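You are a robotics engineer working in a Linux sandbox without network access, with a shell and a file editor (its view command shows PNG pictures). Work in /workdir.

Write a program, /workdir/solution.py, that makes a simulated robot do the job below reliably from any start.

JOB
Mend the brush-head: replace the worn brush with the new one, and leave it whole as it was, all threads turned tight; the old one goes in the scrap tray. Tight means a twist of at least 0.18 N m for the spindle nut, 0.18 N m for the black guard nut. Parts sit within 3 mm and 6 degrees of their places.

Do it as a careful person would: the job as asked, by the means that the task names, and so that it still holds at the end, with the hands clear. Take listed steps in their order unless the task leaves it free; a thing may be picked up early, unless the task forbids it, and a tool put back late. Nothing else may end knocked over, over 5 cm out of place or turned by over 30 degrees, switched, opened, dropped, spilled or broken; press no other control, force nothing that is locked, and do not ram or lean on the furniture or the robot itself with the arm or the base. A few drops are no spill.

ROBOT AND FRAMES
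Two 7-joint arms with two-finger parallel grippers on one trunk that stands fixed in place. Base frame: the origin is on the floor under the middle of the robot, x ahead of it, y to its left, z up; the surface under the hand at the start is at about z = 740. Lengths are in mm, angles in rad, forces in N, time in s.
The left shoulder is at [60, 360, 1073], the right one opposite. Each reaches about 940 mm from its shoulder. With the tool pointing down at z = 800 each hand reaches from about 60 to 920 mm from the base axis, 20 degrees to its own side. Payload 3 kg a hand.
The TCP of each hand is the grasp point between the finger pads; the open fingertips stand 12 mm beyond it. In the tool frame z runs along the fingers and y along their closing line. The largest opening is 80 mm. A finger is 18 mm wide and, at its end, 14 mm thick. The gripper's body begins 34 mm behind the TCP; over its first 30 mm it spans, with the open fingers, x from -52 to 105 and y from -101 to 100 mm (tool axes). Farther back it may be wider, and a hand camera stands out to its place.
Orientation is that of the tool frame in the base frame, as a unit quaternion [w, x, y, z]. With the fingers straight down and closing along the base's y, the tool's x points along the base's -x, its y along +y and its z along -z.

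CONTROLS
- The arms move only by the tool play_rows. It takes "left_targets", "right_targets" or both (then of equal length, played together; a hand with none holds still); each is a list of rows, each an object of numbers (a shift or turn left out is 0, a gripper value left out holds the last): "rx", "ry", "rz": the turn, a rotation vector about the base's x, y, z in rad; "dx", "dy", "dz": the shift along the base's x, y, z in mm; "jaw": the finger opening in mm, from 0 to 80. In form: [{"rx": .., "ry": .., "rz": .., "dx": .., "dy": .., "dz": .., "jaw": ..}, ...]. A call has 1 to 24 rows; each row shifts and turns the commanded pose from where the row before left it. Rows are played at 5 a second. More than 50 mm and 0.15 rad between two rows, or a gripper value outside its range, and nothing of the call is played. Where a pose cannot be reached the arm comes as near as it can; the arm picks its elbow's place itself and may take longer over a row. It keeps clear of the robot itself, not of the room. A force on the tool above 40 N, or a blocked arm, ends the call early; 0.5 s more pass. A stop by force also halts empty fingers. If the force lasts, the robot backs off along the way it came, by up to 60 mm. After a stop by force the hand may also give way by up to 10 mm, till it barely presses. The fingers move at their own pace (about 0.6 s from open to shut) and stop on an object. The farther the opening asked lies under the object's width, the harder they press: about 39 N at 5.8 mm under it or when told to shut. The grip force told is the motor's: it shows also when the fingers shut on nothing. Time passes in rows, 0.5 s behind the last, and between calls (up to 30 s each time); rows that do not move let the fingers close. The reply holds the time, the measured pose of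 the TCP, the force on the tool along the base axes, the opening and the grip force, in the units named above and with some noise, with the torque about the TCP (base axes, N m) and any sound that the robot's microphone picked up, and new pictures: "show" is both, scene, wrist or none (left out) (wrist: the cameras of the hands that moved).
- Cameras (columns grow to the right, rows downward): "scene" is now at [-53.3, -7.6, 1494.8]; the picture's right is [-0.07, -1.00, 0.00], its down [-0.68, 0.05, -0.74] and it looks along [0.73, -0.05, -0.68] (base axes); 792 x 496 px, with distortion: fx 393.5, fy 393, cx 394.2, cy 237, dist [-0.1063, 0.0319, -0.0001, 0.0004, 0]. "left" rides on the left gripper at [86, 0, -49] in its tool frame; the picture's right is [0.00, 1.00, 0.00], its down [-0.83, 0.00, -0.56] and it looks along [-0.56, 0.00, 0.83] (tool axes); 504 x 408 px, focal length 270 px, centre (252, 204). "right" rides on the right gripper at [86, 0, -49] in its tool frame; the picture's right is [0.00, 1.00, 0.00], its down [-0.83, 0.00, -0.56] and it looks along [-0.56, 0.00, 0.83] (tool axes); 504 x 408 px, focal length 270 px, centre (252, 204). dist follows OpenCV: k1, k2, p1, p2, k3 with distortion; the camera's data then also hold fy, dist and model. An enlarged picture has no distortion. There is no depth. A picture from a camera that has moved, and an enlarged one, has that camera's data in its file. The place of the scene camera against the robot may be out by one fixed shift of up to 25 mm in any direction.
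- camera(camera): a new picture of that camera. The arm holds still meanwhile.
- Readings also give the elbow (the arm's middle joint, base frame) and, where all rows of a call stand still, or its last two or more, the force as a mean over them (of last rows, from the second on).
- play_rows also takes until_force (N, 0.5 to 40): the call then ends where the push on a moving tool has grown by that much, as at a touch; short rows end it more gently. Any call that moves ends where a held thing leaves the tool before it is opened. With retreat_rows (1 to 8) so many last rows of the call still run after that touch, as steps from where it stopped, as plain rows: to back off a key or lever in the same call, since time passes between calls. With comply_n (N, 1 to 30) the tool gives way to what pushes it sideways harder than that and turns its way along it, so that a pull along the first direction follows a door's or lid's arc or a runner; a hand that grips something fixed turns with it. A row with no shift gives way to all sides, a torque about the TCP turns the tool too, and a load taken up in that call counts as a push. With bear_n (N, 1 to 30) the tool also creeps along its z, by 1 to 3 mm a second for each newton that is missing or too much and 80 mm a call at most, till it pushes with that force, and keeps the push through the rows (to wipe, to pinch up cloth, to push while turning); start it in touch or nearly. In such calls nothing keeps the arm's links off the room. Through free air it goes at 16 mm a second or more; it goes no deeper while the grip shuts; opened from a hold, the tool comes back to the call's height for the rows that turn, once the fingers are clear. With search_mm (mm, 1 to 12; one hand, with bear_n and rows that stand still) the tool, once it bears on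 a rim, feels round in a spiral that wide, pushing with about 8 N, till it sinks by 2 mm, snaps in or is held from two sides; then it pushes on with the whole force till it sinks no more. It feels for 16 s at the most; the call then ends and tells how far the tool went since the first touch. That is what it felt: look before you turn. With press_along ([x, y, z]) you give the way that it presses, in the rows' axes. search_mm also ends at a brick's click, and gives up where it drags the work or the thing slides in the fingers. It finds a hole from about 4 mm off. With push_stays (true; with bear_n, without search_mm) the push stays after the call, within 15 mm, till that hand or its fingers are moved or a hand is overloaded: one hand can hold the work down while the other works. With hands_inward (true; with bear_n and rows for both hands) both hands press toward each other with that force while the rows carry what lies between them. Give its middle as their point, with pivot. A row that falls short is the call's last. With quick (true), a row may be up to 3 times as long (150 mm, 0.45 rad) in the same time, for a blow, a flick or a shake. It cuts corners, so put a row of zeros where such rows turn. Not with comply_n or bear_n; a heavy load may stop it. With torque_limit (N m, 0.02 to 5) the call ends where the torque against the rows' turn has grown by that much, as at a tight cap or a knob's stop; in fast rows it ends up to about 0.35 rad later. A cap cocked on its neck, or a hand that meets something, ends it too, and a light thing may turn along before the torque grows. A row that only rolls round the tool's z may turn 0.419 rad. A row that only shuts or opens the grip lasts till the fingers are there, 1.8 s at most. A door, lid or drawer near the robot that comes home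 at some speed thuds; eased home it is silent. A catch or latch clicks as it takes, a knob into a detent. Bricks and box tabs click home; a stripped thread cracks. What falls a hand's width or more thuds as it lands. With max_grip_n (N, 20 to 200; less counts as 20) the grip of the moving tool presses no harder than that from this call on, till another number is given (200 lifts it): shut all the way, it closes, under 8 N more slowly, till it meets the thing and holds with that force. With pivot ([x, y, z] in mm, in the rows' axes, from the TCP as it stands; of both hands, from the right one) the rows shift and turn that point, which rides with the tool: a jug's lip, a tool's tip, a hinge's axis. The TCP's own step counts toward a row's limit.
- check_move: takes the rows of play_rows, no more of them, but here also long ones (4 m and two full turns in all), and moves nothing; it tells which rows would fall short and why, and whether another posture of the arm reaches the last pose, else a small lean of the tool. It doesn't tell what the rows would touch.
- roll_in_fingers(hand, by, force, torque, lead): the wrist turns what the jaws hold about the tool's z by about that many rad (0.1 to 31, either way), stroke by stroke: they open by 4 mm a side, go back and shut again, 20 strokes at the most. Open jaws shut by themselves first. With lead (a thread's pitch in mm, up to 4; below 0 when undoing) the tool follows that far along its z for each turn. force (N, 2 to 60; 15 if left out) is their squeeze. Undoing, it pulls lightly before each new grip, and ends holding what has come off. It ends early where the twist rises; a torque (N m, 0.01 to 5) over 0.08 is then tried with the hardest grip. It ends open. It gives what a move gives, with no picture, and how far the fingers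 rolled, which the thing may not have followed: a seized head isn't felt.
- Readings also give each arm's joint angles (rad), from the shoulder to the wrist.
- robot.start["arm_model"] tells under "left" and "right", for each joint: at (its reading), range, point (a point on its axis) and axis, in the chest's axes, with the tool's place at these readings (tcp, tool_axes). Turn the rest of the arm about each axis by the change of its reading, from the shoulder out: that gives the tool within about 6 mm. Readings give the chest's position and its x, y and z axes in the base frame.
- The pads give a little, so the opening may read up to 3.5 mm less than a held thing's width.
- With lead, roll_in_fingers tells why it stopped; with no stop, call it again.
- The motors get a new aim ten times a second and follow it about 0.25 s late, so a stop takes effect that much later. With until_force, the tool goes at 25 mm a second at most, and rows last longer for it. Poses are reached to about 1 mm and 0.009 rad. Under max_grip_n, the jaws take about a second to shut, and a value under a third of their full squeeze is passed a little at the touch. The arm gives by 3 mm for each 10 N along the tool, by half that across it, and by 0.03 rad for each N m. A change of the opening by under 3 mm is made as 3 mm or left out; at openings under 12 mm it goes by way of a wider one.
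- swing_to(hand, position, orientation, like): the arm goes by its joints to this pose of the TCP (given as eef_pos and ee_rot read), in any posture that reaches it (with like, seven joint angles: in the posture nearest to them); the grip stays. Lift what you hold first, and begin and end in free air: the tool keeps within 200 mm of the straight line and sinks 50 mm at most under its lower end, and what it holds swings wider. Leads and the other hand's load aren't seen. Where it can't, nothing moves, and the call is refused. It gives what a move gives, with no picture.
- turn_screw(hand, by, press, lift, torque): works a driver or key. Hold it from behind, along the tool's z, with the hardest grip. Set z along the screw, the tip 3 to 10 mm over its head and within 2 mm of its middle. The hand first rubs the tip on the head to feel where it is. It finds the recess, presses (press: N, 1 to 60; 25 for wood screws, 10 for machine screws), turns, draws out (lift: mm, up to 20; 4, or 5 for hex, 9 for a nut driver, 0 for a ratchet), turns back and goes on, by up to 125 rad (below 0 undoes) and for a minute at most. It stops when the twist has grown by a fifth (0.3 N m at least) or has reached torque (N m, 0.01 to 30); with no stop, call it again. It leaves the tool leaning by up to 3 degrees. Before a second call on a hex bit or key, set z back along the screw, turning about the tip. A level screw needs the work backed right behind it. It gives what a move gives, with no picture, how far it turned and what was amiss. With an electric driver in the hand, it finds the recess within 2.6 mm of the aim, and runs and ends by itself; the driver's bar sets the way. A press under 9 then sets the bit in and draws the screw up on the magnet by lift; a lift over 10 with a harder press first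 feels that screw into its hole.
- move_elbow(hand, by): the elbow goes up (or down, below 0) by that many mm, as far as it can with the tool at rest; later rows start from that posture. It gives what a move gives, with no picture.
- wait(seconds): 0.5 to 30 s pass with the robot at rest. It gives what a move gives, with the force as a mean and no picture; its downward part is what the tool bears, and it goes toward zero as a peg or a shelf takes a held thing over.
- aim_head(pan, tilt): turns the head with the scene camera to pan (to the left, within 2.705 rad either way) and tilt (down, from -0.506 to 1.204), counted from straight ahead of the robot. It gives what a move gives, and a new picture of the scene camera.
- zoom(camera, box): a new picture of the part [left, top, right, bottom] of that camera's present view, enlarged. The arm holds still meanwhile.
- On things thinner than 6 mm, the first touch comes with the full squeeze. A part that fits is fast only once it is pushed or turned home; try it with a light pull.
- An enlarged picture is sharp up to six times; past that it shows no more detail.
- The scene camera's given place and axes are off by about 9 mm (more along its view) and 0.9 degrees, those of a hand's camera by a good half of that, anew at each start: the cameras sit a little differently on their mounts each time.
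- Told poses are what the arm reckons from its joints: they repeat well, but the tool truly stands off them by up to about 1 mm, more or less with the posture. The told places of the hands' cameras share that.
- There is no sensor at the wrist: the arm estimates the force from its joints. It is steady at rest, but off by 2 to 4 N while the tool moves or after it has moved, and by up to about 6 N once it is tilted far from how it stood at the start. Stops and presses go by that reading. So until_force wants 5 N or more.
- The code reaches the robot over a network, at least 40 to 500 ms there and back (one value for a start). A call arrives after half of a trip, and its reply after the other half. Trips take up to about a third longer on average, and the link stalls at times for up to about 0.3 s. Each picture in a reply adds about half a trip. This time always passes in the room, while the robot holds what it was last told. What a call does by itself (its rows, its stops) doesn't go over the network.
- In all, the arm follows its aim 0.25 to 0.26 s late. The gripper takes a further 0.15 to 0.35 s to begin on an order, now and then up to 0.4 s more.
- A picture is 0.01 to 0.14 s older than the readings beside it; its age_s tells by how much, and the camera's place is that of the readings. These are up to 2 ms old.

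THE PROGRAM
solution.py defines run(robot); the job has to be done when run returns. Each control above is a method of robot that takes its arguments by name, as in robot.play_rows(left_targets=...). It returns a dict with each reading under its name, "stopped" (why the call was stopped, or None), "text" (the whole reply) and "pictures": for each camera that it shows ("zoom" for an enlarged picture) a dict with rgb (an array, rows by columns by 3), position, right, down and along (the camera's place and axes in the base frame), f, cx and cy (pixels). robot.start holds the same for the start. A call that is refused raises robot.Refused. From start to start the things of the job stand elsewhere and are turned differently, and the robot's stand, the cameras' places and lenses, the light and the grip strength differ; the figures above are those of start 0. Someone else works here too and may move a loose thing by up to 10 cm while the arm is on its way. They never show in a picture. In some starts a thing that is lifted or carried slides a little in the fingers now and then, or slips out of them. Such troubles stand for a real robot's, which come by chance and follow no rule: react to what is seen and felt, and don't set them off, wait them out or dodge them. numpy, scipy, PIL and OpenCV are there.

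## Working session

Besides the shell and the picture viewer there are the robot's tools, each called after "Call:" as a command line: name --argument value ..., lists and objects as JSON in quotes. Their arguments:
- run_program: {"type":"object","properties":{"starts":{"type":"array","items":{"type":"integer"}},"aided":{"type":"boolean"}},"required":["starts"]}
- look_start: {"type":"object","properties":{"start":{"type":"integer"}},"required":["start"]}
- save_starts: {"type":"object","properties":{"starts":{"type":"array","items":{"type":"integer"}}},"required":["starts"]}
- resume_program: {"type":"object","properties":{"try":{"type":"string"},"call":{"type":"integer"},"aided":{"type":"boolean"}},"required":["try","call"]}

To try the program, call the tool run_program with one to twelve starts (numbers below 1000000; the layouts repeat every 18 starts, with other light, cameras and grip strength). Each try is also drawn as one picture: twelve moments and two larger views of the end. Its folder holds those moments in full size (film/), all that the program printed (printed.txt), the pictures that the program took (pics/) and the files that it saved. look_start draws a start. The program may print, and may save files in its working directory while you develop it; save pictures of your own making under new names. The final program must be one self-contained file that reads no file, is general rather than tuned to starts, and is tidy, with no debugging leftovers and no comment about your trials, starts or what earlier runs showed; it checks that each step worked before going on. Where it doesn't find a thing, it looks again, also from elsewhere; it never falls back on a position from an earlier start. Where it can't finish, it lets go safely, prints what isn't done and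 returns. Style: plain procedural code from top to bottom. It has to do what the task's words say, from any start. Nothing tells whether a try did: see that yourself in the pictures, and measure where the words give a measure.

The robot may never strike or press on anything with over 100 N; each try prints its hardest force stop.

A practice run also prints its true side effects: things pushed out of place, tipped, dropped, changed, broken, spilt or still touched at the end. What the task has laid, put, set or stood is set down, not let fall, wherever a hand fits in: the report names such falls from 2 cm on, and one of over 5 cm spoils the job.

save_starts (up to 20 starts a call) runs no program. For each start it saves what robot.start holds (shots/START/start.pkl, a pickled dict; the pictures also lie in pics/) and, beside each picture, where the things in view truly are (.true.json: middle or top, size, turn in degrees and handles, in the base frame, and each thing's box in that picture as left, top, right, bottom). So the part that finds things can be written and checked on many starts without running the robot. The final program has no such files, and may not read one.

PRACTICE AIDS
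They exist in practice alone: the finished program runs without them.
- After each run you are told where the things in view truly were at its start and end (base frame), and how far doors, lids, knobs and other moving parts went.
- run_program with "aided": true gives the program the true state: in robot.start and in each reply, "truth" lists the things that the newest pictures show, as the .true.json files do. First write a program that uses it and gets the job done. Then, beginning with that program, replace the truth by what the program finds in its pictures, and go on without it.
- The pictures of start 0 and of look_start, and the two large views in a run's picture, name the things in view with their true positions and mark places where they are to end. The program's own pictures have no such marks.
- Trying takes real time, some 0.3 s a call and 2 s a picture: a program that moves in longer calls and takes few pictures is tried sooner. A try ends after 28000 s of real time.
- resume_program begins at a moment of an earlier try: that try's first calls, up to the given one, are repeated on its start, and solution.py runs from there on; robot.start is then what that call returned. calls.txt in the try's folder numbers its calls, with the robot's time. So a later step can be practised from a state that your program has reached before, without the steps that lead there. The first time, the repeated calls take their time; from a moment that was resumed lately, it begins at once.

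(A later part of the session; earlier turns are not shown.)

```bash
cd /workdir; sed -n 760,1045p dev/main.py; cat dev/build.sh dev/ed.py dev/off.py
```

```text
# ---------------------------------------------------------------- threads

def comes_off(hand):
    """Pulls lightly on the gripped nut and tells whether it followed."""
    start, height = S.aim[hand].point, tcp(hand)[2]
    play(hand, rows_to(hand, start + UP * 4.5))
    dbg("pull", tcp(hand)[2] - height, reading(hand, "ft_force"))  #D
    if tcp(hand)[2] - height > 2.2:
        return True
    play(hand, rows_to(hand, start))
    return False


def regrip(hand, name, point, yaw):
    """Lets go of a nut, turns back above the guard's ribs and grips it again."""
    let_go(hand, PARTS[name].gap)
    lift = UP * (8 if PARTS[name].seat[0] else 0)
    rows = rows_to(hand, point + lift) + rows_to(hand, yaw=yaw, roll=0.41) + rows_to(hand, point)
    if not play(hand, rows):
        if S.reply["stopped"]:
            raise Setback(f"the fingers met something beside the {name}")
        play(hand, rows_to(hand, point))
    grip(hand, name)


def unscrew(hand, name, lean):
    """Turns the gripped nut anticlockwise, stroke by stroke, until it is free in the fingers."""
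    pitch, free = PARTS[name].thread
    first, last = stroke_ends(hand, name, lean)
    low = grip_point(name, seat(hand, name), lean)
    turns = 0.0
    while turns < 14:
        start = S.aim[hand].yaw
        point = low + UP * min(free, pitch * (turns + (last - start) / (2 * np.pi)))
        play(hand, rows_to(hand, point, last, roll=0.41))
        turns += (S.aim[hand].yaw - start) / (2 * np.pi)
        if turns * pitch > free - 0.8 and comes_off(hand):
            dbg("free after", turns)  #D
            return
        regrip(hand, name, point, first)
    raise Setback(f"the {name} does not come off")


def is_tight(hand):
    """Turns on in small steps while the twist builds up. The reading is noisy, so three are averaged."""
    twists = []
    for _ in range(10):
        play(hand, rows_to(hand, yaw=S.aim[hand].yaw - 0.04))
        twists.append(reading(hand, "wrist_torque")[2])
        dbg("twist", twists[-1], true(S.name))  #D
        if len(twists) >= 3 and not 0.12 < np.mean(twists[-3:]) < TIGHT_NM:
            break
    return np.mean(twists[-3:]) >= TIGHT_NM


def screw_down(hand, name, lean):
    """Turns the gripped nut, which rests on its thread, clockwise until it is tight."""
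    pitch, free = PARTS[name].thread
    last, first = stroke_ends(hand, name, lean)
    low = np.r_[S.aim[hand].point[:2], grip_point(name, seat(hand, name), lean)[2]]
    play(hand, rows_to(hand, S.aim[hand].point - UP))
    turns, tested = 0.0, False
    while turns < 12:
        start = S.aim[hand].yaw
        left = max(0.0, free - pitch * (turns + (start - last) / (2 * np.pi)))
        point = low + UP * left
        rows = rows_to(hand, point - UP * 0.7 * (turns < 1), last, roll=0.41 if left > 1.2 else 0.2)
        finished = play(hand, rows, torque_limit=TIGHT_NM)
        turns += (start - S.aim[hand].yaw) / (2 * np.pi)
        if not finished:
            dbg("stop after", turns)  #D
            if is_tight(hand):
                return turns
            if S.aim[hand].yaw - last > 0.5 and S.reply["stopped"] is None:
                continue
        if turns > 1.2 and not tested:
            tested = True
            if comes_off(hand):
                S.held = name
                raise Setback(f"the {name} did not take the thread")
        regrip(hand, name, point, first)
    raise Setback(f"the {name} does not get tight")


# ---------------------------------------------------------------- steps of the job

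def take_from_head(hand, name):
    """Grips a seated part, unscrews it if it is a nut, and lifts it off."""
    part = PARTS[name]
    yaw, lean = work_pose(hand, name)
    over = np.r_[seat(hand, name)[:2], S.head[hand][2] + TRAVEL_H]
    check_head(hand, over, S.head[hand][3] if name == "guard" else yaw, lean, gap=80)
    top = seat(hand, name)
    if part.thread:
        yaw = stroke_ends(hand, name, lean)[0]
    travel(hand, over, yaw, lean, gap=part.gap)
    move(hand, rows_to(hand, grip_point(name, top, lean) + UP * 25, step=25))
    close_on(hand, name, top, yaw, lean)
    dbg("gripped", name, reading(hand, "width"), tcp(hand) - grip_point(name, top, lean), true(name))  #D
    if part.thread:
        unscrew(hand, name, lean)
    S.seated.remove(name)
    S.held = name
    move(hand, rows_to(hand, np.r_[S.aim[hand].point[:2], S.head[hand][2] + TRAVEL_H], step=12))


def take_off(name):
    hand = nearer_hand(seat("right", name))
    if name in S.seated:
        take_from_head(hand, name)
    else:
        fetch(hand, name, work_pose(hand, name)[1])
    park(hand, name)


def scrap(name):
    """Takes the part off the head and sets it down in the tray."""
    hand = nearer_hand(S.tray)
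    if name in S.seated:
        take_from_head(hand, name)
    else:
        fetch(hand, name, SLANT)
    head = S.head[hand]
    yaw = bearing(hand, S.tray) + SIDE[hand] * np.radians(152)
    travel(hand, np.r_[S.tray[:2], head[2] + TRAVEL_H] + turn_z(yaw) @ [175.0, 0, 0], yaw, SLANT)
    tray = spot_tray(look(hand), hand, S.tray)
    if tray is None:
        park(hand, name)
        find_tray()
        raise Setback("the tray was not where it had been")
    S.tray = tray
    place = np.r_[tray[:2], head[2] + TRAY_FLOOR_H + PARTS[name].tall] + turn_z(yaw) @ [5.0, 0, 0]
    set_down(hand, name, place, yaw, SLANT)
    move(hand, rows_to(hand, S.aim[hand].point + UP * 70, step=25))
    score, seen, _ = spot(look(hand), hand, name, place, 30)
    dbg("in tray", round(float(score), 2), seen - tray, true(name))  #D
    if score < 0.25 or np.linalg.norm((seen - tray)[:2]) > 30:
        raise Setback(f"the {name} is not to be seen in the tray")


def insert(hand, name, point, rest_over):
    """Lowers the held part over its shaft to the given TCP point, probing round about where it catches."""
    probes = [(0, 0)] + [(radius, 2 * np.pi * k / count) for radius, count in ((1.4, 6), (2.8, 10))
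                         for k in range(count)]
    for radius, angle in probes:
        goal = point + turn_z(angle) @ [radius, 0, 0]
        if radius:
            play(hand, rows_to(hand, S.aim[hand].point + UP * 3))
            play(hand, rows_to(hand, np.r_[goal[:2], S.aim[hand].point[2] + 1.5]))
        for force in (6, 9):
            feel_to(hand, goal - UP * 4, force)
            dbg("insert", name, radius, force, tcp(hand) - point, reading(hand, "ft_force"))  #D
            if tcp(hand)[2] - point[2] < rest_over:
                return
    raise Setback(f"the {name} does not go over its shaft")


def put_on(name):
    """Fetches a part, sets it in its place on the head and, if it is a nut, screws it down."""
    part = PARTS[name]
    hand = nearer_hand(S.loose[name] if name == "new brush" else seat("right", name))
    yaw, lean = work_pose(hand, name)
    over = np.r_[seat(hand, name)[:2], S.head[hand][2] + TRAVEL_H]
    if name == "guard":
        check_head(hand, over, S.head[hand][3], lean, gap=80)
    fetch(hand, name, lean)
    if name == "guard":
        travel(hand, over, yaw, lean)
        picture = photograph(hand)
    else:
        picture = check_head(hand, over, yaw, lean)
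    offset = place_in_hand(hand, name, picture)
    if offset is None or S.grasp is None or np.linalg.norm(offset - S.grasp) > 0.9:
        raise Setback(f"the {name} has shifted in the fingers")
    yaw = work_pose(hand, name)[0]
    if name == "guard":
        yaw += offset[1] / POST_U
        offset[1] = 0
    elif lean == 0:
        offset[0] = 0
    if part.thread:
        yaw = stroke_ends(hand, name, lean)[1]
    rise = part.thread[1] if part.thread else 0.0
    point = grip_point(name, seat(hand, name), lean) + UP * rise - turn_z(yaw) @ offset
    tip = S.head[hand][2] + (159 if part.seat[2] > 145 else 136)
    above = grip_point(name, np.r_[point[:2], tip + part.tall + 10], lean)
    travel(hand, np.r_[point[:2], over[2]], yaw, lean)
    move(hand, rows_to(hand, above, step=20))
    insert(hand, name, point, 1.8 if part.thread else 2.7)
    if part.thread:
        S.held = None
        S.loose[name] = seat(hand, name) + UP * rise
        turns = screw_down(hand, name, lean)
        dbg("tight after", turns)  #D
        del S.loose[name]
    let_go(hand, part.gap)
    S.seated.add(name)
    move(hand, rows_to(hand, S.aim[hand].point + UP * 45, step=20))
    score, seen = best_match(look(hand), seat(hand, name) - turn_z(yaw)[:, 0] * POST_U * (name == "guard"), 10, 0.5, part.rings)
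    dbg("seated", name, round(float(score), 2), seen - seat(hand, name), true(name))  #D


def make_safe():
    """Sets down whatever is held and lifts the hands clear."""
    for hand in SIDE:
        if reading(hand, "finger_force") > 5:
            if S.held:
                park(hand, S.held)
            else:
                let_go(hand, min(80, max(reading(hand, "width") + 8, 34)))
        rows = rows_up(hand)
        if rows:
            move(hand, rows)


def persist(step, *arguments):
    """Does a step, and after a setback tries it again."""
    S.name = arguments[0] if arguments else ""  #D
    dbg("=====", step.__name__, *arguments)  #D
    for attempt in range(ATTEMPTS):
        try:
            if attempt:
                make_safe()
            return step(*arguments)
        except Setback as setback:
            print(f"Setback: {setback}.")
            dbg("SETBACK", setback)  #D
            last = setback
    raise last


def prepare():
    for hand in SIDE:
        rest(hand)
    first = find_head()
    for hand in (first, "left" if first == "right" else "right"):
        calibrate(hand)
    find_tray()
    survey("new brush", to_base(S.head["left"], (-240, 0, 0)))


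class Tap:  #D
    def __init__(s, robot): s.r = robot; s.Refused = robot.Refused; s.n = 0  #D
    def __getattr__(s, k):  #D
        def call(**kw):  #D
            S.calls[0] += 1; r = getattr(s.r, k)(**kw)  #D
            if r.get('truth'): S.truth = r['truth']  #D
            if k == 'camera': S.log.append(f"[{S.reply['time_s']:.1f}|{S.calls[0]}] picture {s.n} {kw}"); s.n += 1  #D
            return r  #D
        return call  #D


def run(robot):
    S.calls, S.truth, S.log = [0], [], []  #D
    S.robot, S.reply = robot, robot.start
    S.robot = Tap(robot)  #D
    S.aim, S.head, S.mount = {}, {}, {hand: np.zeros(6) for hand in SIDE}
    S.seated, S.loose, S.direction = set(PARTS) - {"new brush"}, {}, {}
    S.held = S.grasp = S.tray = None
    for hand in SIDE:
        adopt_pose(hand)
    covers = ["left nut", "right nut", "guard", "spindle nut", "flange", "green brush", "spacer"]
    steps = ([("find the head, the tray and the new brush", prepare)]
             + [(f"take off the {name}", take_off, name) for name in covers]
             + [("put the worn brush in the scrap tray", scrap, "worn brush")]
             + [(f"fit the {name}", put_on, name) for name in ["new brush"] + covers[::-1]])
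    steps = steps[:STEPS]  #D
    try:
        while steps:
            persist(*steps[0][1:])
            steps.pop(0)
    except (Setback, robot.Refused) as trouble:
        print(f"Gave up because {trouble}. Not done: " + "; ".join(step[0] for step in steps) + ".")
    finally: open("log.txt", "w").write("\n".join(S.log))  #D
    try:
        make_safe()
        for hand in SIDE:
            rest(hand)
    except (Setback, robot.Refused) as trouble:
        print(f"The hands are not clear: {trouble}.")
    if not steps:
        print("The brush-head is mended.")
    dbg("END"); open("log.txt", "w").write("\n".join(S.log) + "\n")  #D
#!/bin/bash
# build.sh [steps|final]
cd /workdir
if [ "$1" = final ]; then grep -v '#D$' dev/main.py | cat -s > /tmp/s.py; python - <<'P'
import re
s=open('/workdir/dev/main.py').read()
s='\n'.join(l for l in s.split('\n') if not l.endswith('#D'))
s=re.sub(r'\n{4,}','\n\n\n',s)
open('/workdir/solution.py','w').write(s)
P
else cp dev/main.py solution.py; echo "STEPS = ${1:-99}" >> solution.py; fi
python -c "import ast;ast.parse(open('/workdir/solution.py').read())"
class Ed:
    def __enter__(s): s.s=open('/workdir/dev/main.py').read(); return s
    def __call__(s,a,b):
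        assert s.s.count(a)==1,(s.s.count(a),a); s.s=s.s.replace(a,b)
    def __exit__(s,t,*a):
        if t is None: open('/workdir/dev/main.py','w').write(s.s)
import sys,json,glob,os; sys.path.insert(0,'/workdir/dev')
import numpy as np, cv2
from PIL import Image
import main as m
np.set_printoptions(suppress=True,precision=2,linewidth=200)
def pic(f):
    d={k:(np.array(v) if isinstance(v,list) else v) for k,v in json.load(open(f[:-4]+'.json')).items()}; d['rgb']=np.array(Image.open(f).convert('RGB')); return d
def save(ims,name='/tmp/m1.png',cols=6):
    h=max(i.shape[0] for i in ims); w=max(i.shape[1] for i in ims); M=np.zeros((h*((len(ims)+cols-1)//cols),w*min(cols,len(ims)),3),np.uint8)
    for k,i in enumerate(ims): M[k//cols*h:k//cols*h+i.shape[0],k%cols*w:k%cols*w+i.shape[1]]=i.clip(0,255)
    Image.fromarray(M).save(name)
def patch(v,p,half=25,cell=.25,t=''):
    im=m.flatten(v,np.array(p,float),int(half/cell),cell); im=(255*(im/255)**.7).astype(np.uint8).copy(); n=len(im)//2
    cv2.circle(im,(n,n),1,(0,255,0)); cv2.putText(im,t,(2,12),0,.42,(255,255,0)); return im
def picmap(run):
    """call number -> picture file"""
    fs=sorted((f for f in glob.glob(run+'/pics/*.png') if not os.path.basename(f).startswith('000_')),key=lambda f:int(os.path.basename(f).split('_')[0]))
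    cs=[int(l.split()[0]) for l in open(run+'/calls.txt') if l.split()[-1] in('camera','aim_head','zoom')]
    return dict(zip(cs[len(cs)-len(fs):],fs))
```

```bash
cd /workdir; nproc; ls runs/015_start17 runs/015_start11; ls runs/015_start17/pics runs/015_start17/film 2>&1 | head; grep '^#' runs/015_start11/log.txt | cut -c1-260
```

```text
2
runs/015_start11:
calls.txt
film.png
log.txt
printed.txt
solution.py

runs/015_start17:
calls.txt
film.png
log.txt
printed.txt
solution.py
ls: cannot access 'runs/015_start17/pics': No such file or directory
ls: cannot access 'runs/015_start17/film': No such file or directory
# [0|0] ===== prepare
# [6|3] rough [762.33  50.98 840.  ] T[783.  45. 840.]y-78t0
# [9|5] pair 0.53856003 [778.5   41.78 909.05] 13.090874935664452
# [21|17] CAL left [5, 4, 4, 4, 3, 4] [782.1   44.88 739.53   0.22] 12.38 [ 2.08 -0.62  6.43 -2.66  4.48 11.32] 0.44 1.2 T[783.  45. 840.]y-78t0
# [40|30] CAL right [4, 5, 4, 3, 3, 3] [782.5   44.85 740.54   0.22] 12.5 [ 4.49  5.19  2.2  -2.51  3.97 -8.41] 0.3 0.6 T[783.  45. 840.]y-78t0
# [45|32] tray [278.04  69.92  37.  ] (69.34358215332031, 65.30183410644531)
# [52|35] survey new brush [(0.5, array([-202.22,   27.67,   28.  ])), (0.66, array([-203.87,   19.28,   40.  ]))] T[758. 248. 766.]y-128t0
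# [52|35] ===== take_off left nut
# [55|37] refresh left [-0.44 -0.23  0.    0.  ] [0.3 0.7 0.4]
# [62|41] gripped left nut 26.6 [ 0.27  0.07 -0.43] T[766. 121. 897.]y-78t0 T[799. -32. 897.]y-78t0
# [120|67] pull 0.0 [ 1.6 -0.5 -8.3]
# [130|73] pull 0.0 [ 3.3 -0.1 -7.2]
# [141|79] pull 4.800000000000068 [ 0.7  0.4 -0.5]
# [141|79] free after 6.75
# [149|83] set down left nut [ 0.35 -0.45  0.37]
# [150|84] ===== take_off right nut
# [158|87] refresh right [ 0.18 -0.06  0.   -0.09] [0.2 0.4 0.4]
# [165|91] gripped right nut 27.2 [-0.28 -0.22 -0.95] T[554. 127. 747.]y36t0 T[799. -31. 897.]y-77t0
# [326|153] pull 0.0 [ 0.2 -4.6 -6. ]
# [339|159] pull 0.0 [ 1.4 -5.  -5.2]
# [351|165] pull 0.0 [-3.5 -7.2 -5.4]
# [364|171] pull 4.7000000000000455 [-0.5 -0.9 -1.5]
# [364|171] free after 6.333333333333331
# [373|175] set down right nut [-0.5  -0.56 -1.65]
# [374|176] ===== take_off guard
# [382|179] refresh left [ 0.92  1.49  0.   -0.02] [0.1 0.1]
# [389|183] gripped guard 47.7 [-0.08  0.06 -0.13] T[783.  46. 891.]y-78t0
# [397|187] set down guard [-1.28 -0.75 -0.43]
# [398|188] ===== take_off spindle nut
# [403|190] refresh left [ 0.4  -0.08  0.    0.02] [0.2 0.2 0.3 0.3]
# [410|194] gripped spindle nut 31.0 [ 0.22 -0.26 -0.83] T[783.  46. 872.]y-77t0
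# [466|220] pull 0.0 [ 1.8 -0.8 -8.6]
# [477|226] pull 0.0 [ 6.4 -2.6 -5.6]
# [488|232] pull 3.599999999999909 [ 1.1 -0.4 -1.3]
# [488|232] free after 6.75
# [496|236] set down spindle nut [ 0.87 -0.83 -0.63]
# [497|237] ===== take_off flange
# [501|239] refresh left [-0.14  0.15  0.   -0.06] [0.1 0.2 0.2 0.4]
# [507|243] gripped flange 27.2 [-0.45  0.19 -0.43] T[783.  46. 859.]y-78t0
# [515|247] set down flange [-0.32 -0.37 -0.43]
# [516|248] ===== take_off green brush
# [521|250] refresh left [-0.36 -0.02  0.    0.04] [0.2 0.1 0.2 0.1]
# [527|254] gripped green brush 29.1 [-0.59 -0.49 -0.23] T[783.  46. 840.]y-78t0
# [534|258] set down green brush [ 1.   -0.31 -0.13]
# [535|259] ===== take_off spacer
# [538|261] refresh left [ 0.16 -0.03  0.   -0.  ] [0.1 0.2 0.1 0.2]
# [544|265] gripped spacer 27.2 [-0.55  0.23 -0.33] T[783.  46. 820.]y-78t0
# [552|269] set down spacer [ 0.1   0.78 -0.23]
# [553|270] ===== scrap worn brush
# [567|274] refresh right [ 0.37  0.6   0.   -0.03] [0.1 0.1 0.1 0.2]
# [573|278] gripped worn brush 29.1 [-0.05  0.11  0.36] T[783.  46. 800.]y-78t0
# [578|281] tray [277.67  74.25  37.  ] (66.70010375976562, 65.23339080810547)
# [583|284] set down worn brush [ 0.5  -0.13  0.46]
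# [585|287] in tray 0.56 [-4.33  1.11  7.  ] T[ 911. -209.  770.]y-108t0
# [585|287] ===== put_on new brush
# [585|287] fetch left new brush 8.8 -168.0
# [598|291] pick new brush 0.5 [0.5  0.97 0.  ] [-203.57   19.12   40.  ] 0.0 T[758. 249. 766.]y-128t0 [757.73 249.11 779.53]
# [603|295] in hand new brush 0.72 [0.51 0.22 0.  ] 28.2 T[758. 250. 766.]y-128t0 [758.1 250.1 783.4]
# [606|297] refresh left [-0.06 -0.3   0.   -0.02] [0.1 0.1]
# [606|297] in hand new brush 0.7 [0.58 0.71 0.  ] 28.2 T[783.  47. 931.]y-128t0 [782.8  47.5 948.6]
# [614|300] insert new brush 0 6 [ 0.8  -0.78 -0.63] [-2.6  0.9  0.2]
# [616|303] seated new brush 0.26 [0.61 0.49 0.  ] T[783.  46. 800.]y-126t0
# [616|303] ===== put_on spacer
# [616|303] fetch left spacer 15.3 -168.0
# [620|306] pick spacer 0.22 [ 56.27 -24.4    0.  ] [135.62 -68.11  24.  ] 0.0 T[ 757. -105.  758.]y-76t0 [ 745.07 -101.19  763.53]
# [632|310] survey spacer [(0.73, array([154.31, -44.28,  12.  ])), (0.72, array([153.87, -40.63,  24.  ]))] T[ 776. -114.  758.]y-77t0
# [632|310] fetch left spacer 0.2 -178.0
# [632|310] relocate right spacer 19.9 [102.   0.]
# [638|313] pick spacer 0.75 [-0.25 -0.28  0.  ] [154.07 -40.91  24.  ] 0.0 T[ 776. -114.  758.]y-77t0 [ 776.22 -113.87  764.54]
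# [649|320] in hand spacer 0.64 [ 1.03 -0.08  0.  ] 27.2 T[ 777. -113.  758.]y-77t0 [ 776.3 -113.4  765.4]
# [657|323] set down spacer [-0.51  0.64 -1.09]
# [658|324] fetch left spacer 16.0 -168.0
# [670|328] pick spacer 0.76 [-0.57  1.21  0.  ] [  99.39 -117.84   25.01] 0.0 T[689. -77. 758.]y13t0 [688.74 -76.43 764.54]
# [675|332] in hand spacer 0.63 [-0.66  0.19  0.  ] 25.9 T[689. -76. 758.]y13t0 [688.2 -76.2 769.3]
# [679|334] refresh left [0.15 0.24 0.   0.01] [0.5 0.1 0.2 0.3]
# [679|334] in hand spacer 0.56 [-1.    0.51  0.  ] 25.9 T[783.  45. 939.]y13t0 [781.9  45.2 950.3]
# [686|337] insert spacer 0 6 [ 0.55 -0.69  0.87] [-1.5  1.3  0.5]
# [689|340] seated spacer 0.4 [-0.35  0.74  0.  ] T[783.  46. 820.]y13t0
# [689|340] ===== put_on green brush
# [689|340] fetch left green brush 31.4 -168.0
# [693|343] pick green brush 0.5 [ 0.59 -0.09  0.  ] [   0.1  -103.67   40.  ] 0.0 T[682.  24. 766.]y-78t0 [681.49  23.83 779.53]
# [698|347] in hand green brush 0.74 [-0.35  0.21  0.  ] 29.4 T[682.  23. 766.]y-78t0 [681.2  23.7 782.9]
# [701|349] refresh left [-0.07  0.    0.    0.05] [0.1 0.1]
# [701|349] in hand green brush 0.71 [-0.4   0.41  0.  ] 29.4 T[783.  46. 932.]y-78t0 [781.7  46.  948.6]
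# [706|352] insert green brush 0 6 [ 0.41 -0.72 -1.43] [-1.2  0.4  0.5]
# [708|355] seated green brush 0.36 [ 0.61 -0.27  0.  ] T[783.  46. 840.]y-77t0
# [708|355] ===== put_on flange
# [708|355] fetch left flange 9.2 -78.0
# [716|358] pick flange 0.62 [-0.21  0.22  0.  ] [  44.46 -210.     11.  ] 0.0 T[587. -43. 745.]y-167t0 [587.11 -42.41 750.53]
# [726|365] in hand flange 0.66 [0.37 0.09 0.  ] 26.2 T[587. -43. 746.]y-167t0 [586.9 -42.4 755.3]
# [729|367] refresh left [ 0.23  0.06  0.   -0.05] [0.2 0.1 0.2 0.2]
# [729|367] in hand flange 0.63 [ 0.96 -0.45  0.  ] 26.2 T[782.  45. 939.]y-167t0 [781.9  45.9 948.3]
# [734|370] insert flange 0 6 [ 0.3  -0.41 -0.43] [-0.1  0.5  0.3]
# [736|373] seated flange 0.51 [-0.41  0.12  0.  ] T[783.  46. 859.]y-167t0
# [736|373] ===== put_on spindle nut
# [736|373] fetch left spindle nut 14.4 -78.0
# [742|376] pick spindle nut 0.59 [-0.65  0.64  0.  ] [ -50.56 -205.45   14.  ] 0.0 T[572.  51. 747.]y35t0 [571.38  51.57 753.53]
# [752|383] in hand spindle nut 0.64 [-2.16  0.17  0.  ] 29.4 T[571.  52. 747.]y35t0 [572.2  52.4 753.3]
# [755|385] refresh left [-0.19  0.16  0.   -0.07] [0.2 0.1 0.2 0.2]
# [755|385] in hand spindle nut 0.6 [-1.35 -0.28  0.  ] 29.4 T[782.  46. 945.]y35t1 [783.2  46.6 950.6]
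# [755|385] SETBACK the spindle nut has shifted in the fingers
# [762|388] set down spindle nut [ 0.54 -0.58  0.27]
# [765|390] fetch left spindle nut 14.2 -78.0
# [768|393] pick spindle nut 0.6 [0.07 1.01 0.  ] [ -50.97 -204.72   14.  ] 0.0 T[572.  52. 747.]y-55t0 [571.83  52.49 753.53]
# [777|400] in hand spindle nut 0.63 [-1.59  0.11  0.  ] 29.1 T[571.  53. 747.]y-55t0 [571.7  53.4 753.6]
# [781|402] refresh left [-0.03 -0.16  0.    0.05] [0.3 0.1 0.2 0.3]
# [781|402] in hand spindle nut 0.59 [-1.84 -0.22  0.  ] 29.1 T[783.  47. 944.]y-55t0 [783.4  48.1 949.9]
# [785|405] insert spindle nut 0 6 [0.42 0.35 0.77] [ 1.  -1.1  0.1]
# [800|412] pull 0.0 [ 2.7 -0.7 -7.8]
# [873|441] stop after 6.306342236444651
# [874|442] twist 0.54 T[784.  46. 872.]y-22t0
# [875|443] twist 0.54 T[784.  46. 872.]y-24t0
# [876|444] twist 0.5 T[784.  46. 872.]y-26t0
# [876|444] tight after 6.306342236444651
# [878|447] seated spindle nut 0.48 [ 0.83 -0.26  0.  ] T[784.  46. 872.]y-26t0
# [878|447] ===== put_on guard
# [881|449] refresh left [ 0.92  0.05  0.   -0.03] [0.2 0.1 0.2 0.2]
# [881|449] fetch left guard 49.5 -78.0
# [885|452] pick guard 0.45 [-0.44  0.37  0.  ] [  -0.39 -281.36    6.  ] -77.7 T[509. -14. 747.]y-78t0 [508.64 -13.48 745.53]
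# [890|456] in hand guard 0.56 [-0.39  1.54  0.  ] 47.7 T[509. -14. 747.]y-78t0 [508.8 -14.  753. ]
# [894|458] in hand guard 0.52 [0.02 1.36 0.  ] 47.7 T[782.  46. 944.]y-78t0 [782.3  45.8 949.1]
# [898|461] insert guard 0 6 [-0.19 -0.13  0.67] [-1.2 -0.4 -0.4]
# [900|464] seated guard 0.58 [-17.67  76.92   0.  ] T[784.  47. 891.]y-77t0
# [900|464] ===== put_on right nut
# [900|464] fetch right right nut 31.9 102.0
# [911|468] pick right nut 0.59 [-1.19  1.56  0.  ] [ 133.81 -216.27   14.  ] 0.0 T[554. 127. 747.]y36t0 T[ 601. -131.  747.]y48t0 [ 600.61 -131.78  754.54]
# [915|472] in hand right nut 0.62 [-0.47  0.12  0.  ] 26.6 T[554. 127. 747.]y36t0 T[ 599. -131.  747.]y47t0 [ 599.6 -131.8  756. ]
# [920|474] refresh right [ 1.61  0.05  0.   -0.55] [0.3 0.5]
# [920|474] in hand right nut 0.54 [-0.95  0.53  0.  ] 26.6 T[554. 127. 747.]y36t0 T[799. -31. 941.]y-43t0 [799.  -31.  950.7]
# [926|477] insert right nut 0 6 [-0.71  0.16  0.55] [-0.4  3.4  0.1]
# [963|492] pull 0.0 [-1.3 -4.7 -3.4]
# [1186|576] stop after 7.8213661808635635
# [1187|577] twist 0.69 T[554. 127. 747.]y36t0 T[800. -30. 897.]y5t0
# [1188|578] twist 0.63 T[554. 127. 747.]y36t0 T[800. -30. 897.]y2t0
# [1188|579] twist 0.57 T[554. 127. 747.]y36t0 T[800. -30. 897.]y0t0
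# [1188|579] tight after 7.8213661808635635
# [1191|582] seated right nut 0.57 [-0.39  0.71  0.  ] T[554. 127. 747.]y36t0 T[800. -30. 897.]y0t0
# [1191|582] ===== put_on left nut
# [1191|582] fetch left left nut 28.4 -78.0
# [1201|586] pick left nut 0.62 [ 0.62 -0.54  0.  ] [-128.02 -206.87   14.  ] 0.0 T[554. 127. 747.]y36t0 T[800. -30. 897.]y0t0 [554.16 127.12 753.53]
# [1211|593] in hand left nut 0.61 [-0.38  0.12  0.  ] 25.3 T[554. 127. 747.]y36t0 T[800. -30. 897.]y0t0 [554.  127.1 753.7]
# [1215|595] refresh left [-0.29  0.14  0.    0.02] [0.1 0.1]
# [1215|595] in hand left nut 0.58 [-1.21 -0.53  0.  ] 25.3 T[767. 121. 944.]y36t0 T[800. -30. 897.]y0t0 [767.5 122.5 950.5]
# [1215|595] SETBACK the left nut has shifted in the fingers
# [1221|598] set down left nut [-0.16 -0.23 -0.03]
# [1224|600] fetch left left nut 26.0 -78.0
# [1228|603] pick left nut 0.62 [-0.11  0.08  0.  ] [-130.1  -205.09   14.  ] 0.0 T[555. 130. 747.]y-54t0 T[800. -30. 897.]y0t0 [555.15 129.61 753.53]
# [1237|610] in hand left nut 0.62 [-0.36  0.3   0.  ] 25.3 T[555. 129. 747.]y-54t0 T[800. -30. 897.]y0t0 [555.5 129.7 753.6]
# [1241|612] refresh left [-0.3   0.54  0.    0.06] [0.2 0.2]
# [1241|612] in hand left nut 0.55 [-1.64  0.11  0.  ] 25.3 T[767. 122. 943.]y-55t0 T[800. -30. 897.]y0t0 [767.3 122.7 950.3]
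# [1241|612] SETBACK the left nut has shifted in the fingers
# [1247|615] set down left nut [ 0.2  -0.99  0.27]
# [1250|617] fetch left left nut 26.0 -78.0
# [1253|620] pick left nut 0.6 [ 0.02 -0.29  0.  ] [-129.71 -205.04   14.  ] 0.0 T[555. 129. 747.]y-144t0 T[800. -30. 897.]y0t0 [554.92 129.6  753.53]
# [1263|627] in hand left nut 0.68 [3.07 0.38 0.  ] 25.6 T[556. 130. 747.]y-145t0 T[800. -30. 897.]y0t0 [555.4 130.  752.5]
# [1266|629] refresh left [ 0.49  0.08  0.   -0.02] [0.1 0.1]
# [1266|629] in hand left nut 0.62 [3.22 0.02 0.  ] 25.6 T[767. 123. 944.]y-145t0 T[800. -30. 897.]y0t0 [766.4 123.4 949.2]
# [1270|632] insert left nut 0 6 [-0.21 -0.45 -1.03] [ 1.1 -1.4  0.9]
# [1284|639] pull 0.0 [ -2.   -1.5 -11. ]
# [1353|668] stop after 6.055137451498783
# [1354|669] twist 0.58 T[767. 122. 897.]y-107t0 T[800. -30. 897.]y0t0
# [1354|670] twist 0.53 T[767. 122. 897.]y-110t0 T[800. -30. 897.]y0t0
# [1355|671] twist 0.37 T[767. 122. 897.]y-112t0 T[800. -30. 897.]y0t0
# [1355|671] tight after 6.055137451498783
# [1358|674] seated left nut 0.58 [-0.01 -0.08  0.  ] T[767. 122. 897.]y-112t0 T[800. -30. 897.]y0t0
# [1362|675] END
```

```bash
cd /workdir; for s in 4 13; do echo == $s; grep '^#' runs/015_start$s/log.txt | sed -n '/put_on new/,$p' | cut -c1-200 | grep -v refresh; done
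```

```text
== 4
# [441|237] ===== put_on new brush
# [441|237] fetch left new brush 20.2 -180.0
# [453|241] pick new brush 0.55 [0.87 0.71 0.  ] [-233.6   32.9   40. ] 0.0 T[762. 113. 766.]y149t0 [761.35 112.38 780.85]
# [458|245] in hand new brush 0.68 [-0.35  0.3   0.  ] 28.1 T[762. 114. 766.]y148t0 [761.2 113.3 785.4]
# [462|247] in hand new brush 0.63 [-0.53 -0.13  0.  ] 28.1 T[ 691. -112.  931.]y138t0 [ 689.5 -112.1  950. ]
# [470|250] insert new brush 0 6 [-0.48 -0.23 -0.15] [1.4 0.2 1.8]
# [472|253] seated new brush 0.24 [-0.38 -0.3   0.  ] T[ 691. -112.  800.]y138t0
# [472|253] ===== put_on spacer
# [472|253] fetch right spacer 7.6 160.0
# [486|258] pick spacer 0.76 [-0.39 -0.17  0.  ] [ 100.24 -118.04   24.  ] 0.0 T[ 558. -191.  758.]y-110t0 [ 558.08 -190.82  764.05]
# [491|262] in hand spacer 0.7 [ 0.51 -0.01  0.  ] 27.1 T[ 558. -190.  758.]y-110t0 [ 558.7 -190.9  768.4]
# [495|264] in hand spacer 0.6 [ 0.58 -0.31  0.  ] 27.1 T[ 692. -112.  940.]y-100t0 [ 692.1 -112.5  949.9]
# [501|267] insert spacer 0 6 [-0.31 -0.01 -0.05] [-0.5  0.5  1.3]
# [503|270] seated spacer 0.52 [-0.31 -0.49  0.  ] T[ 691. -112.  820.]y-99t0
# [503|270] ===== put_on green brush
# [503|270] fetch right green brush 30.7 170.0
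# [508|273] pick green brush 0.47 [0.03 0.04 0.  ] [  -0.52 -103.55   40.  ] 0.0 T[589. -94. 766.]y-100t0 [589.32 -94.18 780.05]
# [513|277] in hand green brush 0.71 [-0.19 -0.13  0.  ] 29.0 T[590. -93. 766.]y-100t0 [589.6 -93.5 785.1]
# [516|279] in hand green brush 0.65 [-0.59  0.49  0.  ] 29.0 T[ 692. -111.  931.]y-100t0 [ 691.5 -111.1  950.3]
# [522|282] insert green brush 0 6 [-0.16  0.38  0.45] [ 0.5 -0.6  1.2]
# [524|285] seated green brush 0.37 [-0.37  0.99  0.  ] T[ 691. -111.  840.]y-100t0
# [524|285] ===== put_on flange
# [524|285] fetch right flange 8.9 80.0
# [532|288] pick flange 0.61 [ 0.24 -0.95  0.  ] [  45.74 -209.99   11.  ] 0.0 T[ 477. -121.  745.]y-9t0 [ 476.96 -121.45  751.05]
# [543|295] in hand flange 0.62 [-1.72 -0.18  0.  ] 26.1 T[ 477. -121.  746.]y-9t0 [ 477.5 -121.2  756.6]
# [547|297] in hand flange 0.57 [-2.19  0.25  0.  ] 26.1 T[ 692. -112.  939.]y-9t0 [ 692.  -112.5  950. ]
# [551|300] insert flange 0 6 [-0.18  0.09  0.35] [-0.1  0.4  0.1]
# [554|303] seated flange 0.52 [-1.37  0.21  0.  ] T[ 690. -111.  859.]y-9t0
# [554|303] ===== put_on spindle nut
# [554|303] fetch right spindle nut 13.7 80.0
# [559|306] pick spindle nut 0.58 [ 0.31 -0.06  0.  ] [ -50.59 -204.66   14.  ] 0.0 T[498. -27. 747.]y148t0 [497.97 -27.48 754.05]
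# [570|313] in hand spindle nut 0.7 [ 0.17 -0.02  0.  ] 29.4 T[498. -28. 747.]y148t0 [498.2 -27.7 753.4]
# [573|315] in hand spindle nut 0.66 [-0.34 -0.17  0.  ] 29.4 T[ 691. -113.  944.]y148t0 [ 690.8 -112.7  950.3]
# [579|318] insert spindle nut 0 6 [-0.37  0.44  0.15] [ 0.1  2.8 -0.9]
# [593|325] pull 0.0 [ 3.8  2.5 -6.5]
# [666|354] stop after 6.079592586618446
# [666|355] twist 0.41 T[ 691. -111.  872.]y-30t0
# [667|356] twist 0.6 T[ 691. -111.  872.]y-32t0
# [668|357] twist 0.71 T[ 691. -111.  872.]y-34t0
# [668|357] tight after 6.079592586618446
# [671|360] seated spindle nut 0.43 [-0.29  0.13  0.  ] T[ 691. -111.  872.]y-34t0
# [671|360] ===== put_on guard
# [674|362] fetch right guard 48.5 80.0
# [678|365] pick guard 0.47 [ 0.66 -0.66  0.  ] [   0.22 -278.85    6.  ] 80.0 T[416. -64. 747.]y-100t0 [416.16 -64.75 746.05]
# [684|369] in hand guard 0.61 [0.35 0.55 0.  ] 47.9 T[416. -64. 747.]y-100t0 [415.9 -64.7 753. ]
# [688|371] in hand guard 0.54 [0.3  0.75 0.  ] 47.9 T[ 691. -112.  944.]y-100t0 [ 690.9 -112.9  950.3]
# [692|374] insert guard 0 6 [-0.24 -0.12  0.15] [-0.6 -0.9 -2.4]
# [694|377] seated guard 0.65 [-12.38 -77.2    0.  ] T[ 691. -112.  891.]y-99t0
# [694|377] ===== put_on right nut
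# [694|377] fetch right right nut 36.0 80.0
# [700|380] pick right nut 0.61 [0.11 0.59 0.  ] [ 133.98 -215.02   14.  ] 0.0 T[511.  51. 747.]y47t0 T[ 456. -207.  747.]y58t0 [ 456.3  -207.42  754.05]
# [710|387] in hand right nut 0.62 [-1.81  0.14  0.  ] 25.4 T[511.  51. 747.]y47t0 T[ 456. -207.  747.]y58t0 [ 457.  -207.2  754.5]
# [713|389] in hand right nut 0.59 [-2.23  0.29  0.  ] 25.4 T[511.  51. 747.]y47t0 T[ 677. -189.  942.]y58t0 [ 677.6 -189.3  950.2]
# [719|392] insert right nut 0 6 [0.1  0.19 2.75] [-1.1  1.  -0.3]
# [720|393] insert right nut 0 9 [ 0.1  -0.01  2.35] [0.4 0.3 0.4]
# [723|396] insert right nut 1.4 6 [0.7  0.49 2.15] [-0.4 -0.8 -0.9]
# [724|397] insert right nut 1.4 9 [0.7  0.09 0.55] [ 0.1 -0.1  0.2]
# [740|404] pull 0.0 [-2.7 -1.5 -9.4]
# [814|433] stop after 6.0769114395044
# [814|434] twist 0.46 T[511.  51. 747.]y47t0 T[ 679. -188.  897.]y-125t0
# [815|435] twist 0.41 T[511.  51. 747.]y47t0 T[ 678. -188.  897.]y-127t0
# [816|436] twist 0.59 T[511.  51. 747.]y47t0 T[ 678. -188.  897.]y-129t0
# [816|436] tight after 6.0769114395044
# [818|439] seated right nut 0.48 [0.7  0.05 0.  ] T[511.  51. 747.]y47t0 T[ 678. -188.  897.]y-129t0
# [818|439] ===== put_on left nut
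# [818|439] fetch right left nut 26.3 80.0
# [824|442] pick left nut 0.61 [0.39 0.05 0.  ] [-129.32 -204.95   14.  ] 0.0 T[511.  51. 747.]y47t0 T[ 678. -188.  897.]y-129t0 [510.82  50.52 754.05]
# [833|449] in hand left nut 0.68 [ 0.73 -0.13  0.  ] 26.7 T[511.  52. 747.]y47t0 T[ 678. -188.  897.]y-129t0 [511.   51.3 753.3]
# [837|451] in hand left nut 0.66 [ 1.3  -0.37  0.  ] 26.7 T[704. -34. 943.]y47t0 T[ 678. -188.  897.]y-129t0 [704.1 -33.6 949.3]
# [842|454] insert left nut 0 6 [-0.35  0.67 -0.35] [-0.6 -0.1  0.1]
# [857|461] pull 0.10000000000002274 [ 0.4  0.  -9.6]
# [910|482] stop after 5.1704845405067354
# [911|483] twist 0.0 T[705. -34. 898.]y-155t0 T[ 679. -188.  897.]y-130t0
# [912|484] twist -0.05 T[705. -34. 898.]y-157t0 T[ 679. -188.  897.]y-130t0
# [913|485] twist -0.07 T[705. -34. 898.]y-159t0 T[ 679. -188.  897.]y-130t0
# [932|493] stop after 6.064120239268977
# [933|494] twist 0.13 T[705. -34. 897.]y-120t0 T[ 679. -188.  897.]y-130t0
# [933|495] twist 0.24 T[705. -34. 897.]y-120t0 T[ 679. -188.  897.]y-130t0
# [934|496] twist 0.25 T[705. -34. 897.]y-121t0 T[ 679. -188.  897.]y-130t0
# [935|497] twist 0.16 T[705. -34. 897.]y-121t0 T[ 679. -188.  897.]y-130t0
# [936|498] twist 0.19 T[705. -34. 897.]y-121t0 T[ 679. -188.  897.]y-130t0
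# [937|499] twist 0.18 T[705. -34. 897.]y-121t0 T[ 679. -188.  897.]y-130t0
# [937|500] twist 0.06 T[705. -34. 897.]y-121t0 T[ 679. -188.  897.]y-130t0
# [938|501] twist 0.04 T[705. -34. 897.]y-121t0 T[ 679. -188.  897.]y-130t0
# [939|502] stop after 6.108678016412867
# [940|503] twist 0.61 T[705. -34. 897.]y-127t0 T[ 679. -188.  897.]y-130t0
# [941|504] twist 0.53 T[705. -34. 897.]y-129t0 T[ 679. -188.  897.]y-130t0
# [942|505] twist 0.48 T[705. -34. 897.]y-131t0 T[ 679. -188.  897.]y-130t0
# [942|505] tight after 6.108678016412867
# [944|508] seated left nut 0.48 [0.1 0.3 0. ] T[705. -34. 897.]y-131t0 T[ 679. -188.  897.]y-130t0
# [948|509] END
== 13
# [494|245] ===== put_on new brush
# [494|245] fetch left new brush -3.4 -153.0
# [494|245] relocate left new brush 32.4 [-83.   0.]
# [506|249] pick new brush 0.48 [1.31 0.39 0.  ] [-168.64   14.2    40.  ] 0.0 T[715. 243. 766.]y99t0 [714.91 242.38 779.84]
# [512|253] in hand new brush 0.62 [-1.21  0.14  0.  ] 28.1 T[715. 243. 766.]y98t0 [714.3 241.8 781.8]
# [519|256] set down new brush [0.08 0.28 0.11]
# [521|257] fetch left new brush 14.0 -163.0
# [527|260] pick new brush 0.53 [-0.51  0.86  0.  ] [-110.91 -104.41   40.  ] 0.0 T[604. 172. 766.]y128t0 [603.61 171.58 779.84]
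# [533|264] in hand new brush 0.69 [0.44 0.41 0.  ] 28.3 T[603. 171. 766.]y128t0 [603.4 171.4 784.4]
# [536|266] in hand new brush 0.66 [0.16 0.49 0.  ] 28.3 T[720.  73. 930.]y118t0 [720.1  72.8 949.3]
# [544|269] insert new brush 0 6 [ 0.   -0.36 -0.14] [1.8 1.9 7.6]
# [547|272] seated new brush 0.23 [-0.22 -0.63  0.  ] T[720.  73. 800.]y118t0
# [547|272] ===== put_on spacer
# [547|272] fetch left spacer 15.5 -173.0
# [552|275] pick spacer 0.76 [-0.13  0.11  0.  ] [  99.77 -117.96   24.  ] 0.0 T[614. -39. 758.]y-83t0 [613.88 -39.41 763.84]
# [557|279] in hand spacer 0.68 [0.4  0.49 0.  ] 27.2 T[614. -39. 758.]y-83t0 [614.1 -38.7 767.8]
# [560|281] in hand spacer 0.59 [-0.49 -0.48  0.  ] 27.2 T[720.  74. 940.]y-83t0 [719.5  73.1 949.8]
# [560|281] SETBACK the spacer has shifted in the fingers
# [566|284] set down spacer [ 0.84 -0.83 -0.54]
# [569|286] fetch left spacer 15.5 -174.0
# [572|289] pick spacer 0.74 [-0.34 -0.81  0.  ] [ 100.76 -118.43   24.  ] 0.0 T[614. -40. 758.]y-83t0 [613.63 -40.28 763.84]
# [578|293] in hand spacer 0.68 [-1.19  0.41  0.  ] 27.2 T[614. -40. 758.]y-83t0 [612.6 -40.5 768.3]
# [582|295] in hand spacer 0.59 [-1.54 -0.21  0.  ] 27.2 T[721.  74. 940.]y-83t0 [719.2  72.9 950.2]
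# [588|298] insert spacer 0 6 [-0.18  0.07  3.46] [1.8 1.8 1.6]
# [589|299] insert spacer 0 9 [ 0.02  0.27 -0.24] [2.9 3.4 7.6]
# [592|302] seated spacer 0.49 [-0.41 -0.52  0.  ] T[720.  73. 820.]y-83t0
# [592|302] ===== put_on green brush
# [592|302] fetch left green brush 31.0 -173.0
# [596|305] pick green brush 0.5 [-0.4  -0.53  0.  ] [   0.03 -104.32   40.  ] 0.0 T[617.  62. 766.]y-83t0 [616.24  61.02 779.84]
# [602|309] in hand green brush 0.72 [0.07 0.59 0.  ] 29.3 T[617.  61. 766.]y-83t0 [616.1  60.8 783.4]
# [606|311] in hand green brush 0.7 [ 0.15 -0.    0.  ] 29.3 T[720.  74. 932.]y-83t0 [719.9  73.1 949.4]
# [612|314] insert green brush 0 6 [ 0.1  -0.39 -0.94] [2.  1.1 2.8]
# [614|317] seated green brush 0.39 [-0.07 -0.89  0.  ] T[720.  73. 840.]y-83t0
# [614|317] ===== put_on flange
# [614|317] fetch left flange 9.4 -83.0
# [622|320] pick flange 0.61 [ 0.29 -0.37  0.  ] [  45.36 -209.82   11.  ] 0.0 T[517.   5. 745.]y-173t0 [516.33   4.39 750.84]
# [633|327] in hand flange 0.66 [ 0.62 -0.06  0.  ] 26.3 T[517.   4. 746.]y-173t0 [516.3   4.2 755.5]
# [637|329] in hand flange 0.59 [0.14 0.8  0.  ] 26.3 T[721.  74. 939.]y-173t0 [719.8  73.4 949.3]
# [637|329] SETBACK the flange has shifted in the fingers
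# [644|332] set down flange [ 0.31  0.29 -0.34]
# [648|334] fetch left flange 9.4 -83.0
# [651|337] pick flange 0.62 [-0.67 -0.28  0.  ] [  45.21 -210.7    11.  ] 0.0 T[516.   5. 745.]y97t0 [515.42   4.73 750.84]
# [662|344] in hand flange 0.66 [0.12 0.13 0.  ] 27.4 T[515.   5. 746.]y97t0 [515.3   4.4 755.4]
# [666|346] in hand flange 0.6 [0.02 0.21 0.  ] 27.4 T[719.  74. 940.]y97t0 [719.3  73.3 949.2]
# [672|349] insert flange 0 6 [ 0.39  0.66 -0.84] [2.2 0.7 0.8]
# [675|352] seated flange 0.54 [-0.52 -0.78  0.  ] T[720.  73. 859.]y97t0
# [675|352] ===== put_on spindle nut
# [675|352] fetch left spindle nut 14.4 -83.0
# [681|355] pick spindle nut 0.59 [-0.05 -0.04  0.  ] [ -49.89 -204.99   14.  ] 0.0 T[511. 100. 747.]y29t0 [510.16  99.7  753.84]
# [693|362] in hand spindle nut 0.64 [-1.34  0.32  0.  ] 29.3 T[509. 100. 747.]y29t0 [510.  100.2 753.2]
# [696|364] in hand spindle nut 0.54 [-1.61  0.74  0.  ] 29.3 T[719.  74. 943.]y29t0 [718.9  72.9 950.2]
# [702|367] insert spindle nut 0 6 [-0.19  0.54 -0.04] [0.  5.  2.1]
# [718|374] pull 0.10000000000002274 [-0.3 -0.2 -6.5]
# [749|387] stop after 3.3602079146835315
# [750|388] twist 0.08 T[720.  74. 875.]y-43t0
# [751|389] twist 0.1 T[720.  74. 875.]y-46t0
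# [752|390] twist -0.05 T[720.  74. 875.]y-48t0
# [772|399] stop after 4.591088883588494
# [773|400] twist 0.04 T[720.  74. 874.]y-133t0
# [774|401] twist 0.07 T[720.  74. 874.]y-135t0
# [775|402] twist 0.21 T[720.  74. 874.]y-137t0
# [801|411] stop after 6.033413296724007
# [802|412] twist 0.79 T[720.  74. 872.]y63t0
# [803|413] twist 0.57 T[720.  74. 872.]y61t0
# [804|414] twist 0.5 T[720.  74. 872.]y59t0
# [804|414] tight after 6.033413296724007
# [807|417] seated spindle nut 0.48 [-0.12 -0.4   0.  ] T[720.  74. 872.]y59t0
# [807|417] ===== put_on guard
# [809|419] fetch left guard 49.5 -83.0
# [814|422] pick guard 0.44 [-0.5  -0.27  0.  ] [   0.52 -281.53    6.  ] -83.4 T[441.  41. 747.]y-83t0 [440.51  41.11 745.84]
# [819|426] in hand guard 0.58 [-0.27  0.49  0.  ] 47.7 T[441.  41. 747.]y-83t0 [440.6  40.4 752.3]
# [824|428] in hand guard 0.48 [-0.34  0.23  0.  ] 47.7 T[720.  74. 944.]y-83t0 [720.8  73.4 949.3]
# [828|431] insert guard 0 6 [ 0.27  0.27 -0.34] [0.4 2.7 6. ]
# [831|434] seated guard 0.61 [-8.61 78.32  0.  ] T[721.  75. 891.]y-83t0
# [831|434] ===== put_on right nut
# [831|434] fetch right right nut 35.6 97.0
# [842|438] pick right nut 0.6 [-0.46 -0.1   0.  ] [ 134.67 -215.07   14.  ] 0.0 T[501. 181. 747.]y29t0 T[521. -84. 747.]y74t0 [521.42 -84.85 754.5 ]
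# [852|445] in hand right nut 0.62 [-1.39  0.19  0.  ] 25.3 T[501. 181. 747.]y29t0 T[521. -85. 747.]y74t0 [521.6 -85.4 754.5]
# [856|447] in hand right nut 0.55 [-1.03 -0.27  0.  ] 25.3 T[501. 181. 747.]y29t0 T[729.  -5. 943.]y74t0 [728.9  -4.4 950.4]
# [862|450] insert right nut 0 6 [-0.35  0.42  0.4 ] [ 0.9 -1.3  1.6]
# [878|457] pull 0.0 [ 2.8  3.4 -6.1]
# [952|486] stop after 6.056161370267678
# [953|487] twist 0.17 T[501. 181. 747.]y29t0 T[730.  -4. 897.]y-105t0
# [954|488] twist 0.26 T[501. 181. 747.]y29t0 T[730.  -4. 897.]y-107t0
# [955|489] twist 0.33 T[501. 181. 747.]y29t0 T[730.  -4. 897.]y-109t0
# [956|490] twist 0.33 T[501. 181. 747.]y29t0 T[730.  -4. 897.]y-111t0
# [957|491] twist 0.33 T[501. 181. 747.]y29t0 T[729.  -4. 897.]y-113t0
# [958|492] twist 0.25 T[501. 181. 747.]y29t0 T[729.  -4. 897.]y-116t0
# [958|493] twist 0.45 T[501. 181. 747.]y29t0 T[729.  -4. 897.]y-118t0
# [959|494] twist 0.52 T[501. 181. 747.]y29t0 T[729.  -4. 897.]y-120t0
# [959|494] tight after 6.056161370267678
# [962|497] seated right nut 0.46 [ 0.08 -0.1   0.  ] T[501. 181. 747.]y29t0 T[729.  -4. 897.]y-120t0
# [962|497] ===== put_on left nut
# [962|497] fetch left left nut 26.7 -84.0
# [973|501] pick left nut 0.62 [0.07 0.65 0.  ] [-131.   -205.54   14.  ] 0.0 T[501. 181. 747.]y29t0 T[729.  -4. 897.]y-120t0 [501.19 180.36 753.84]
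# [984|508] in hand left nut 0.59 [-2.2   0.06  0.  ] 25.3 T[500. 181. 747.]y29t0 T[729.  -4. 897.]y-120t0 [501.2 181.1 754.2]
# [988|510] in hand left nut 0.55 [-2.49 -0.41  0.  ] 25.3 T[710. 152. 942.]y29t0 T[729.  -4. 897.]y-120t0 [711.3 152.1 949.2]
# [993|513] insert left nut 0 6 [0.07 0.95 0.46] [2.1 1.5 1.4]
# [1009|520] pull 0.0 [ 0.   1.4 -6. ]
# [1087|549] stop after 6.114027169404081
# [1088|550] twist 0.86 T[711. 152. 897.]y55t0 T[729.  -3. 897.]y-120t0
# [1089|551] twist 0.42 T[711. 152. 897.]y54t0 T[729.  -3. 897.]y-120t0
# [1090|552] twist 0.6 T[711. 152. 897.]y54t0 T[729.  -3. 897.]y-120t0
# [1090|552] tight after 6.114027169404081
# [1092|555] seated left nut 0.57 [-0.65  1.1   0.  ] T[711. 152. 897.]y54t0 T[729.  -3. 897.]y-120t0
# [1096|556] END
```

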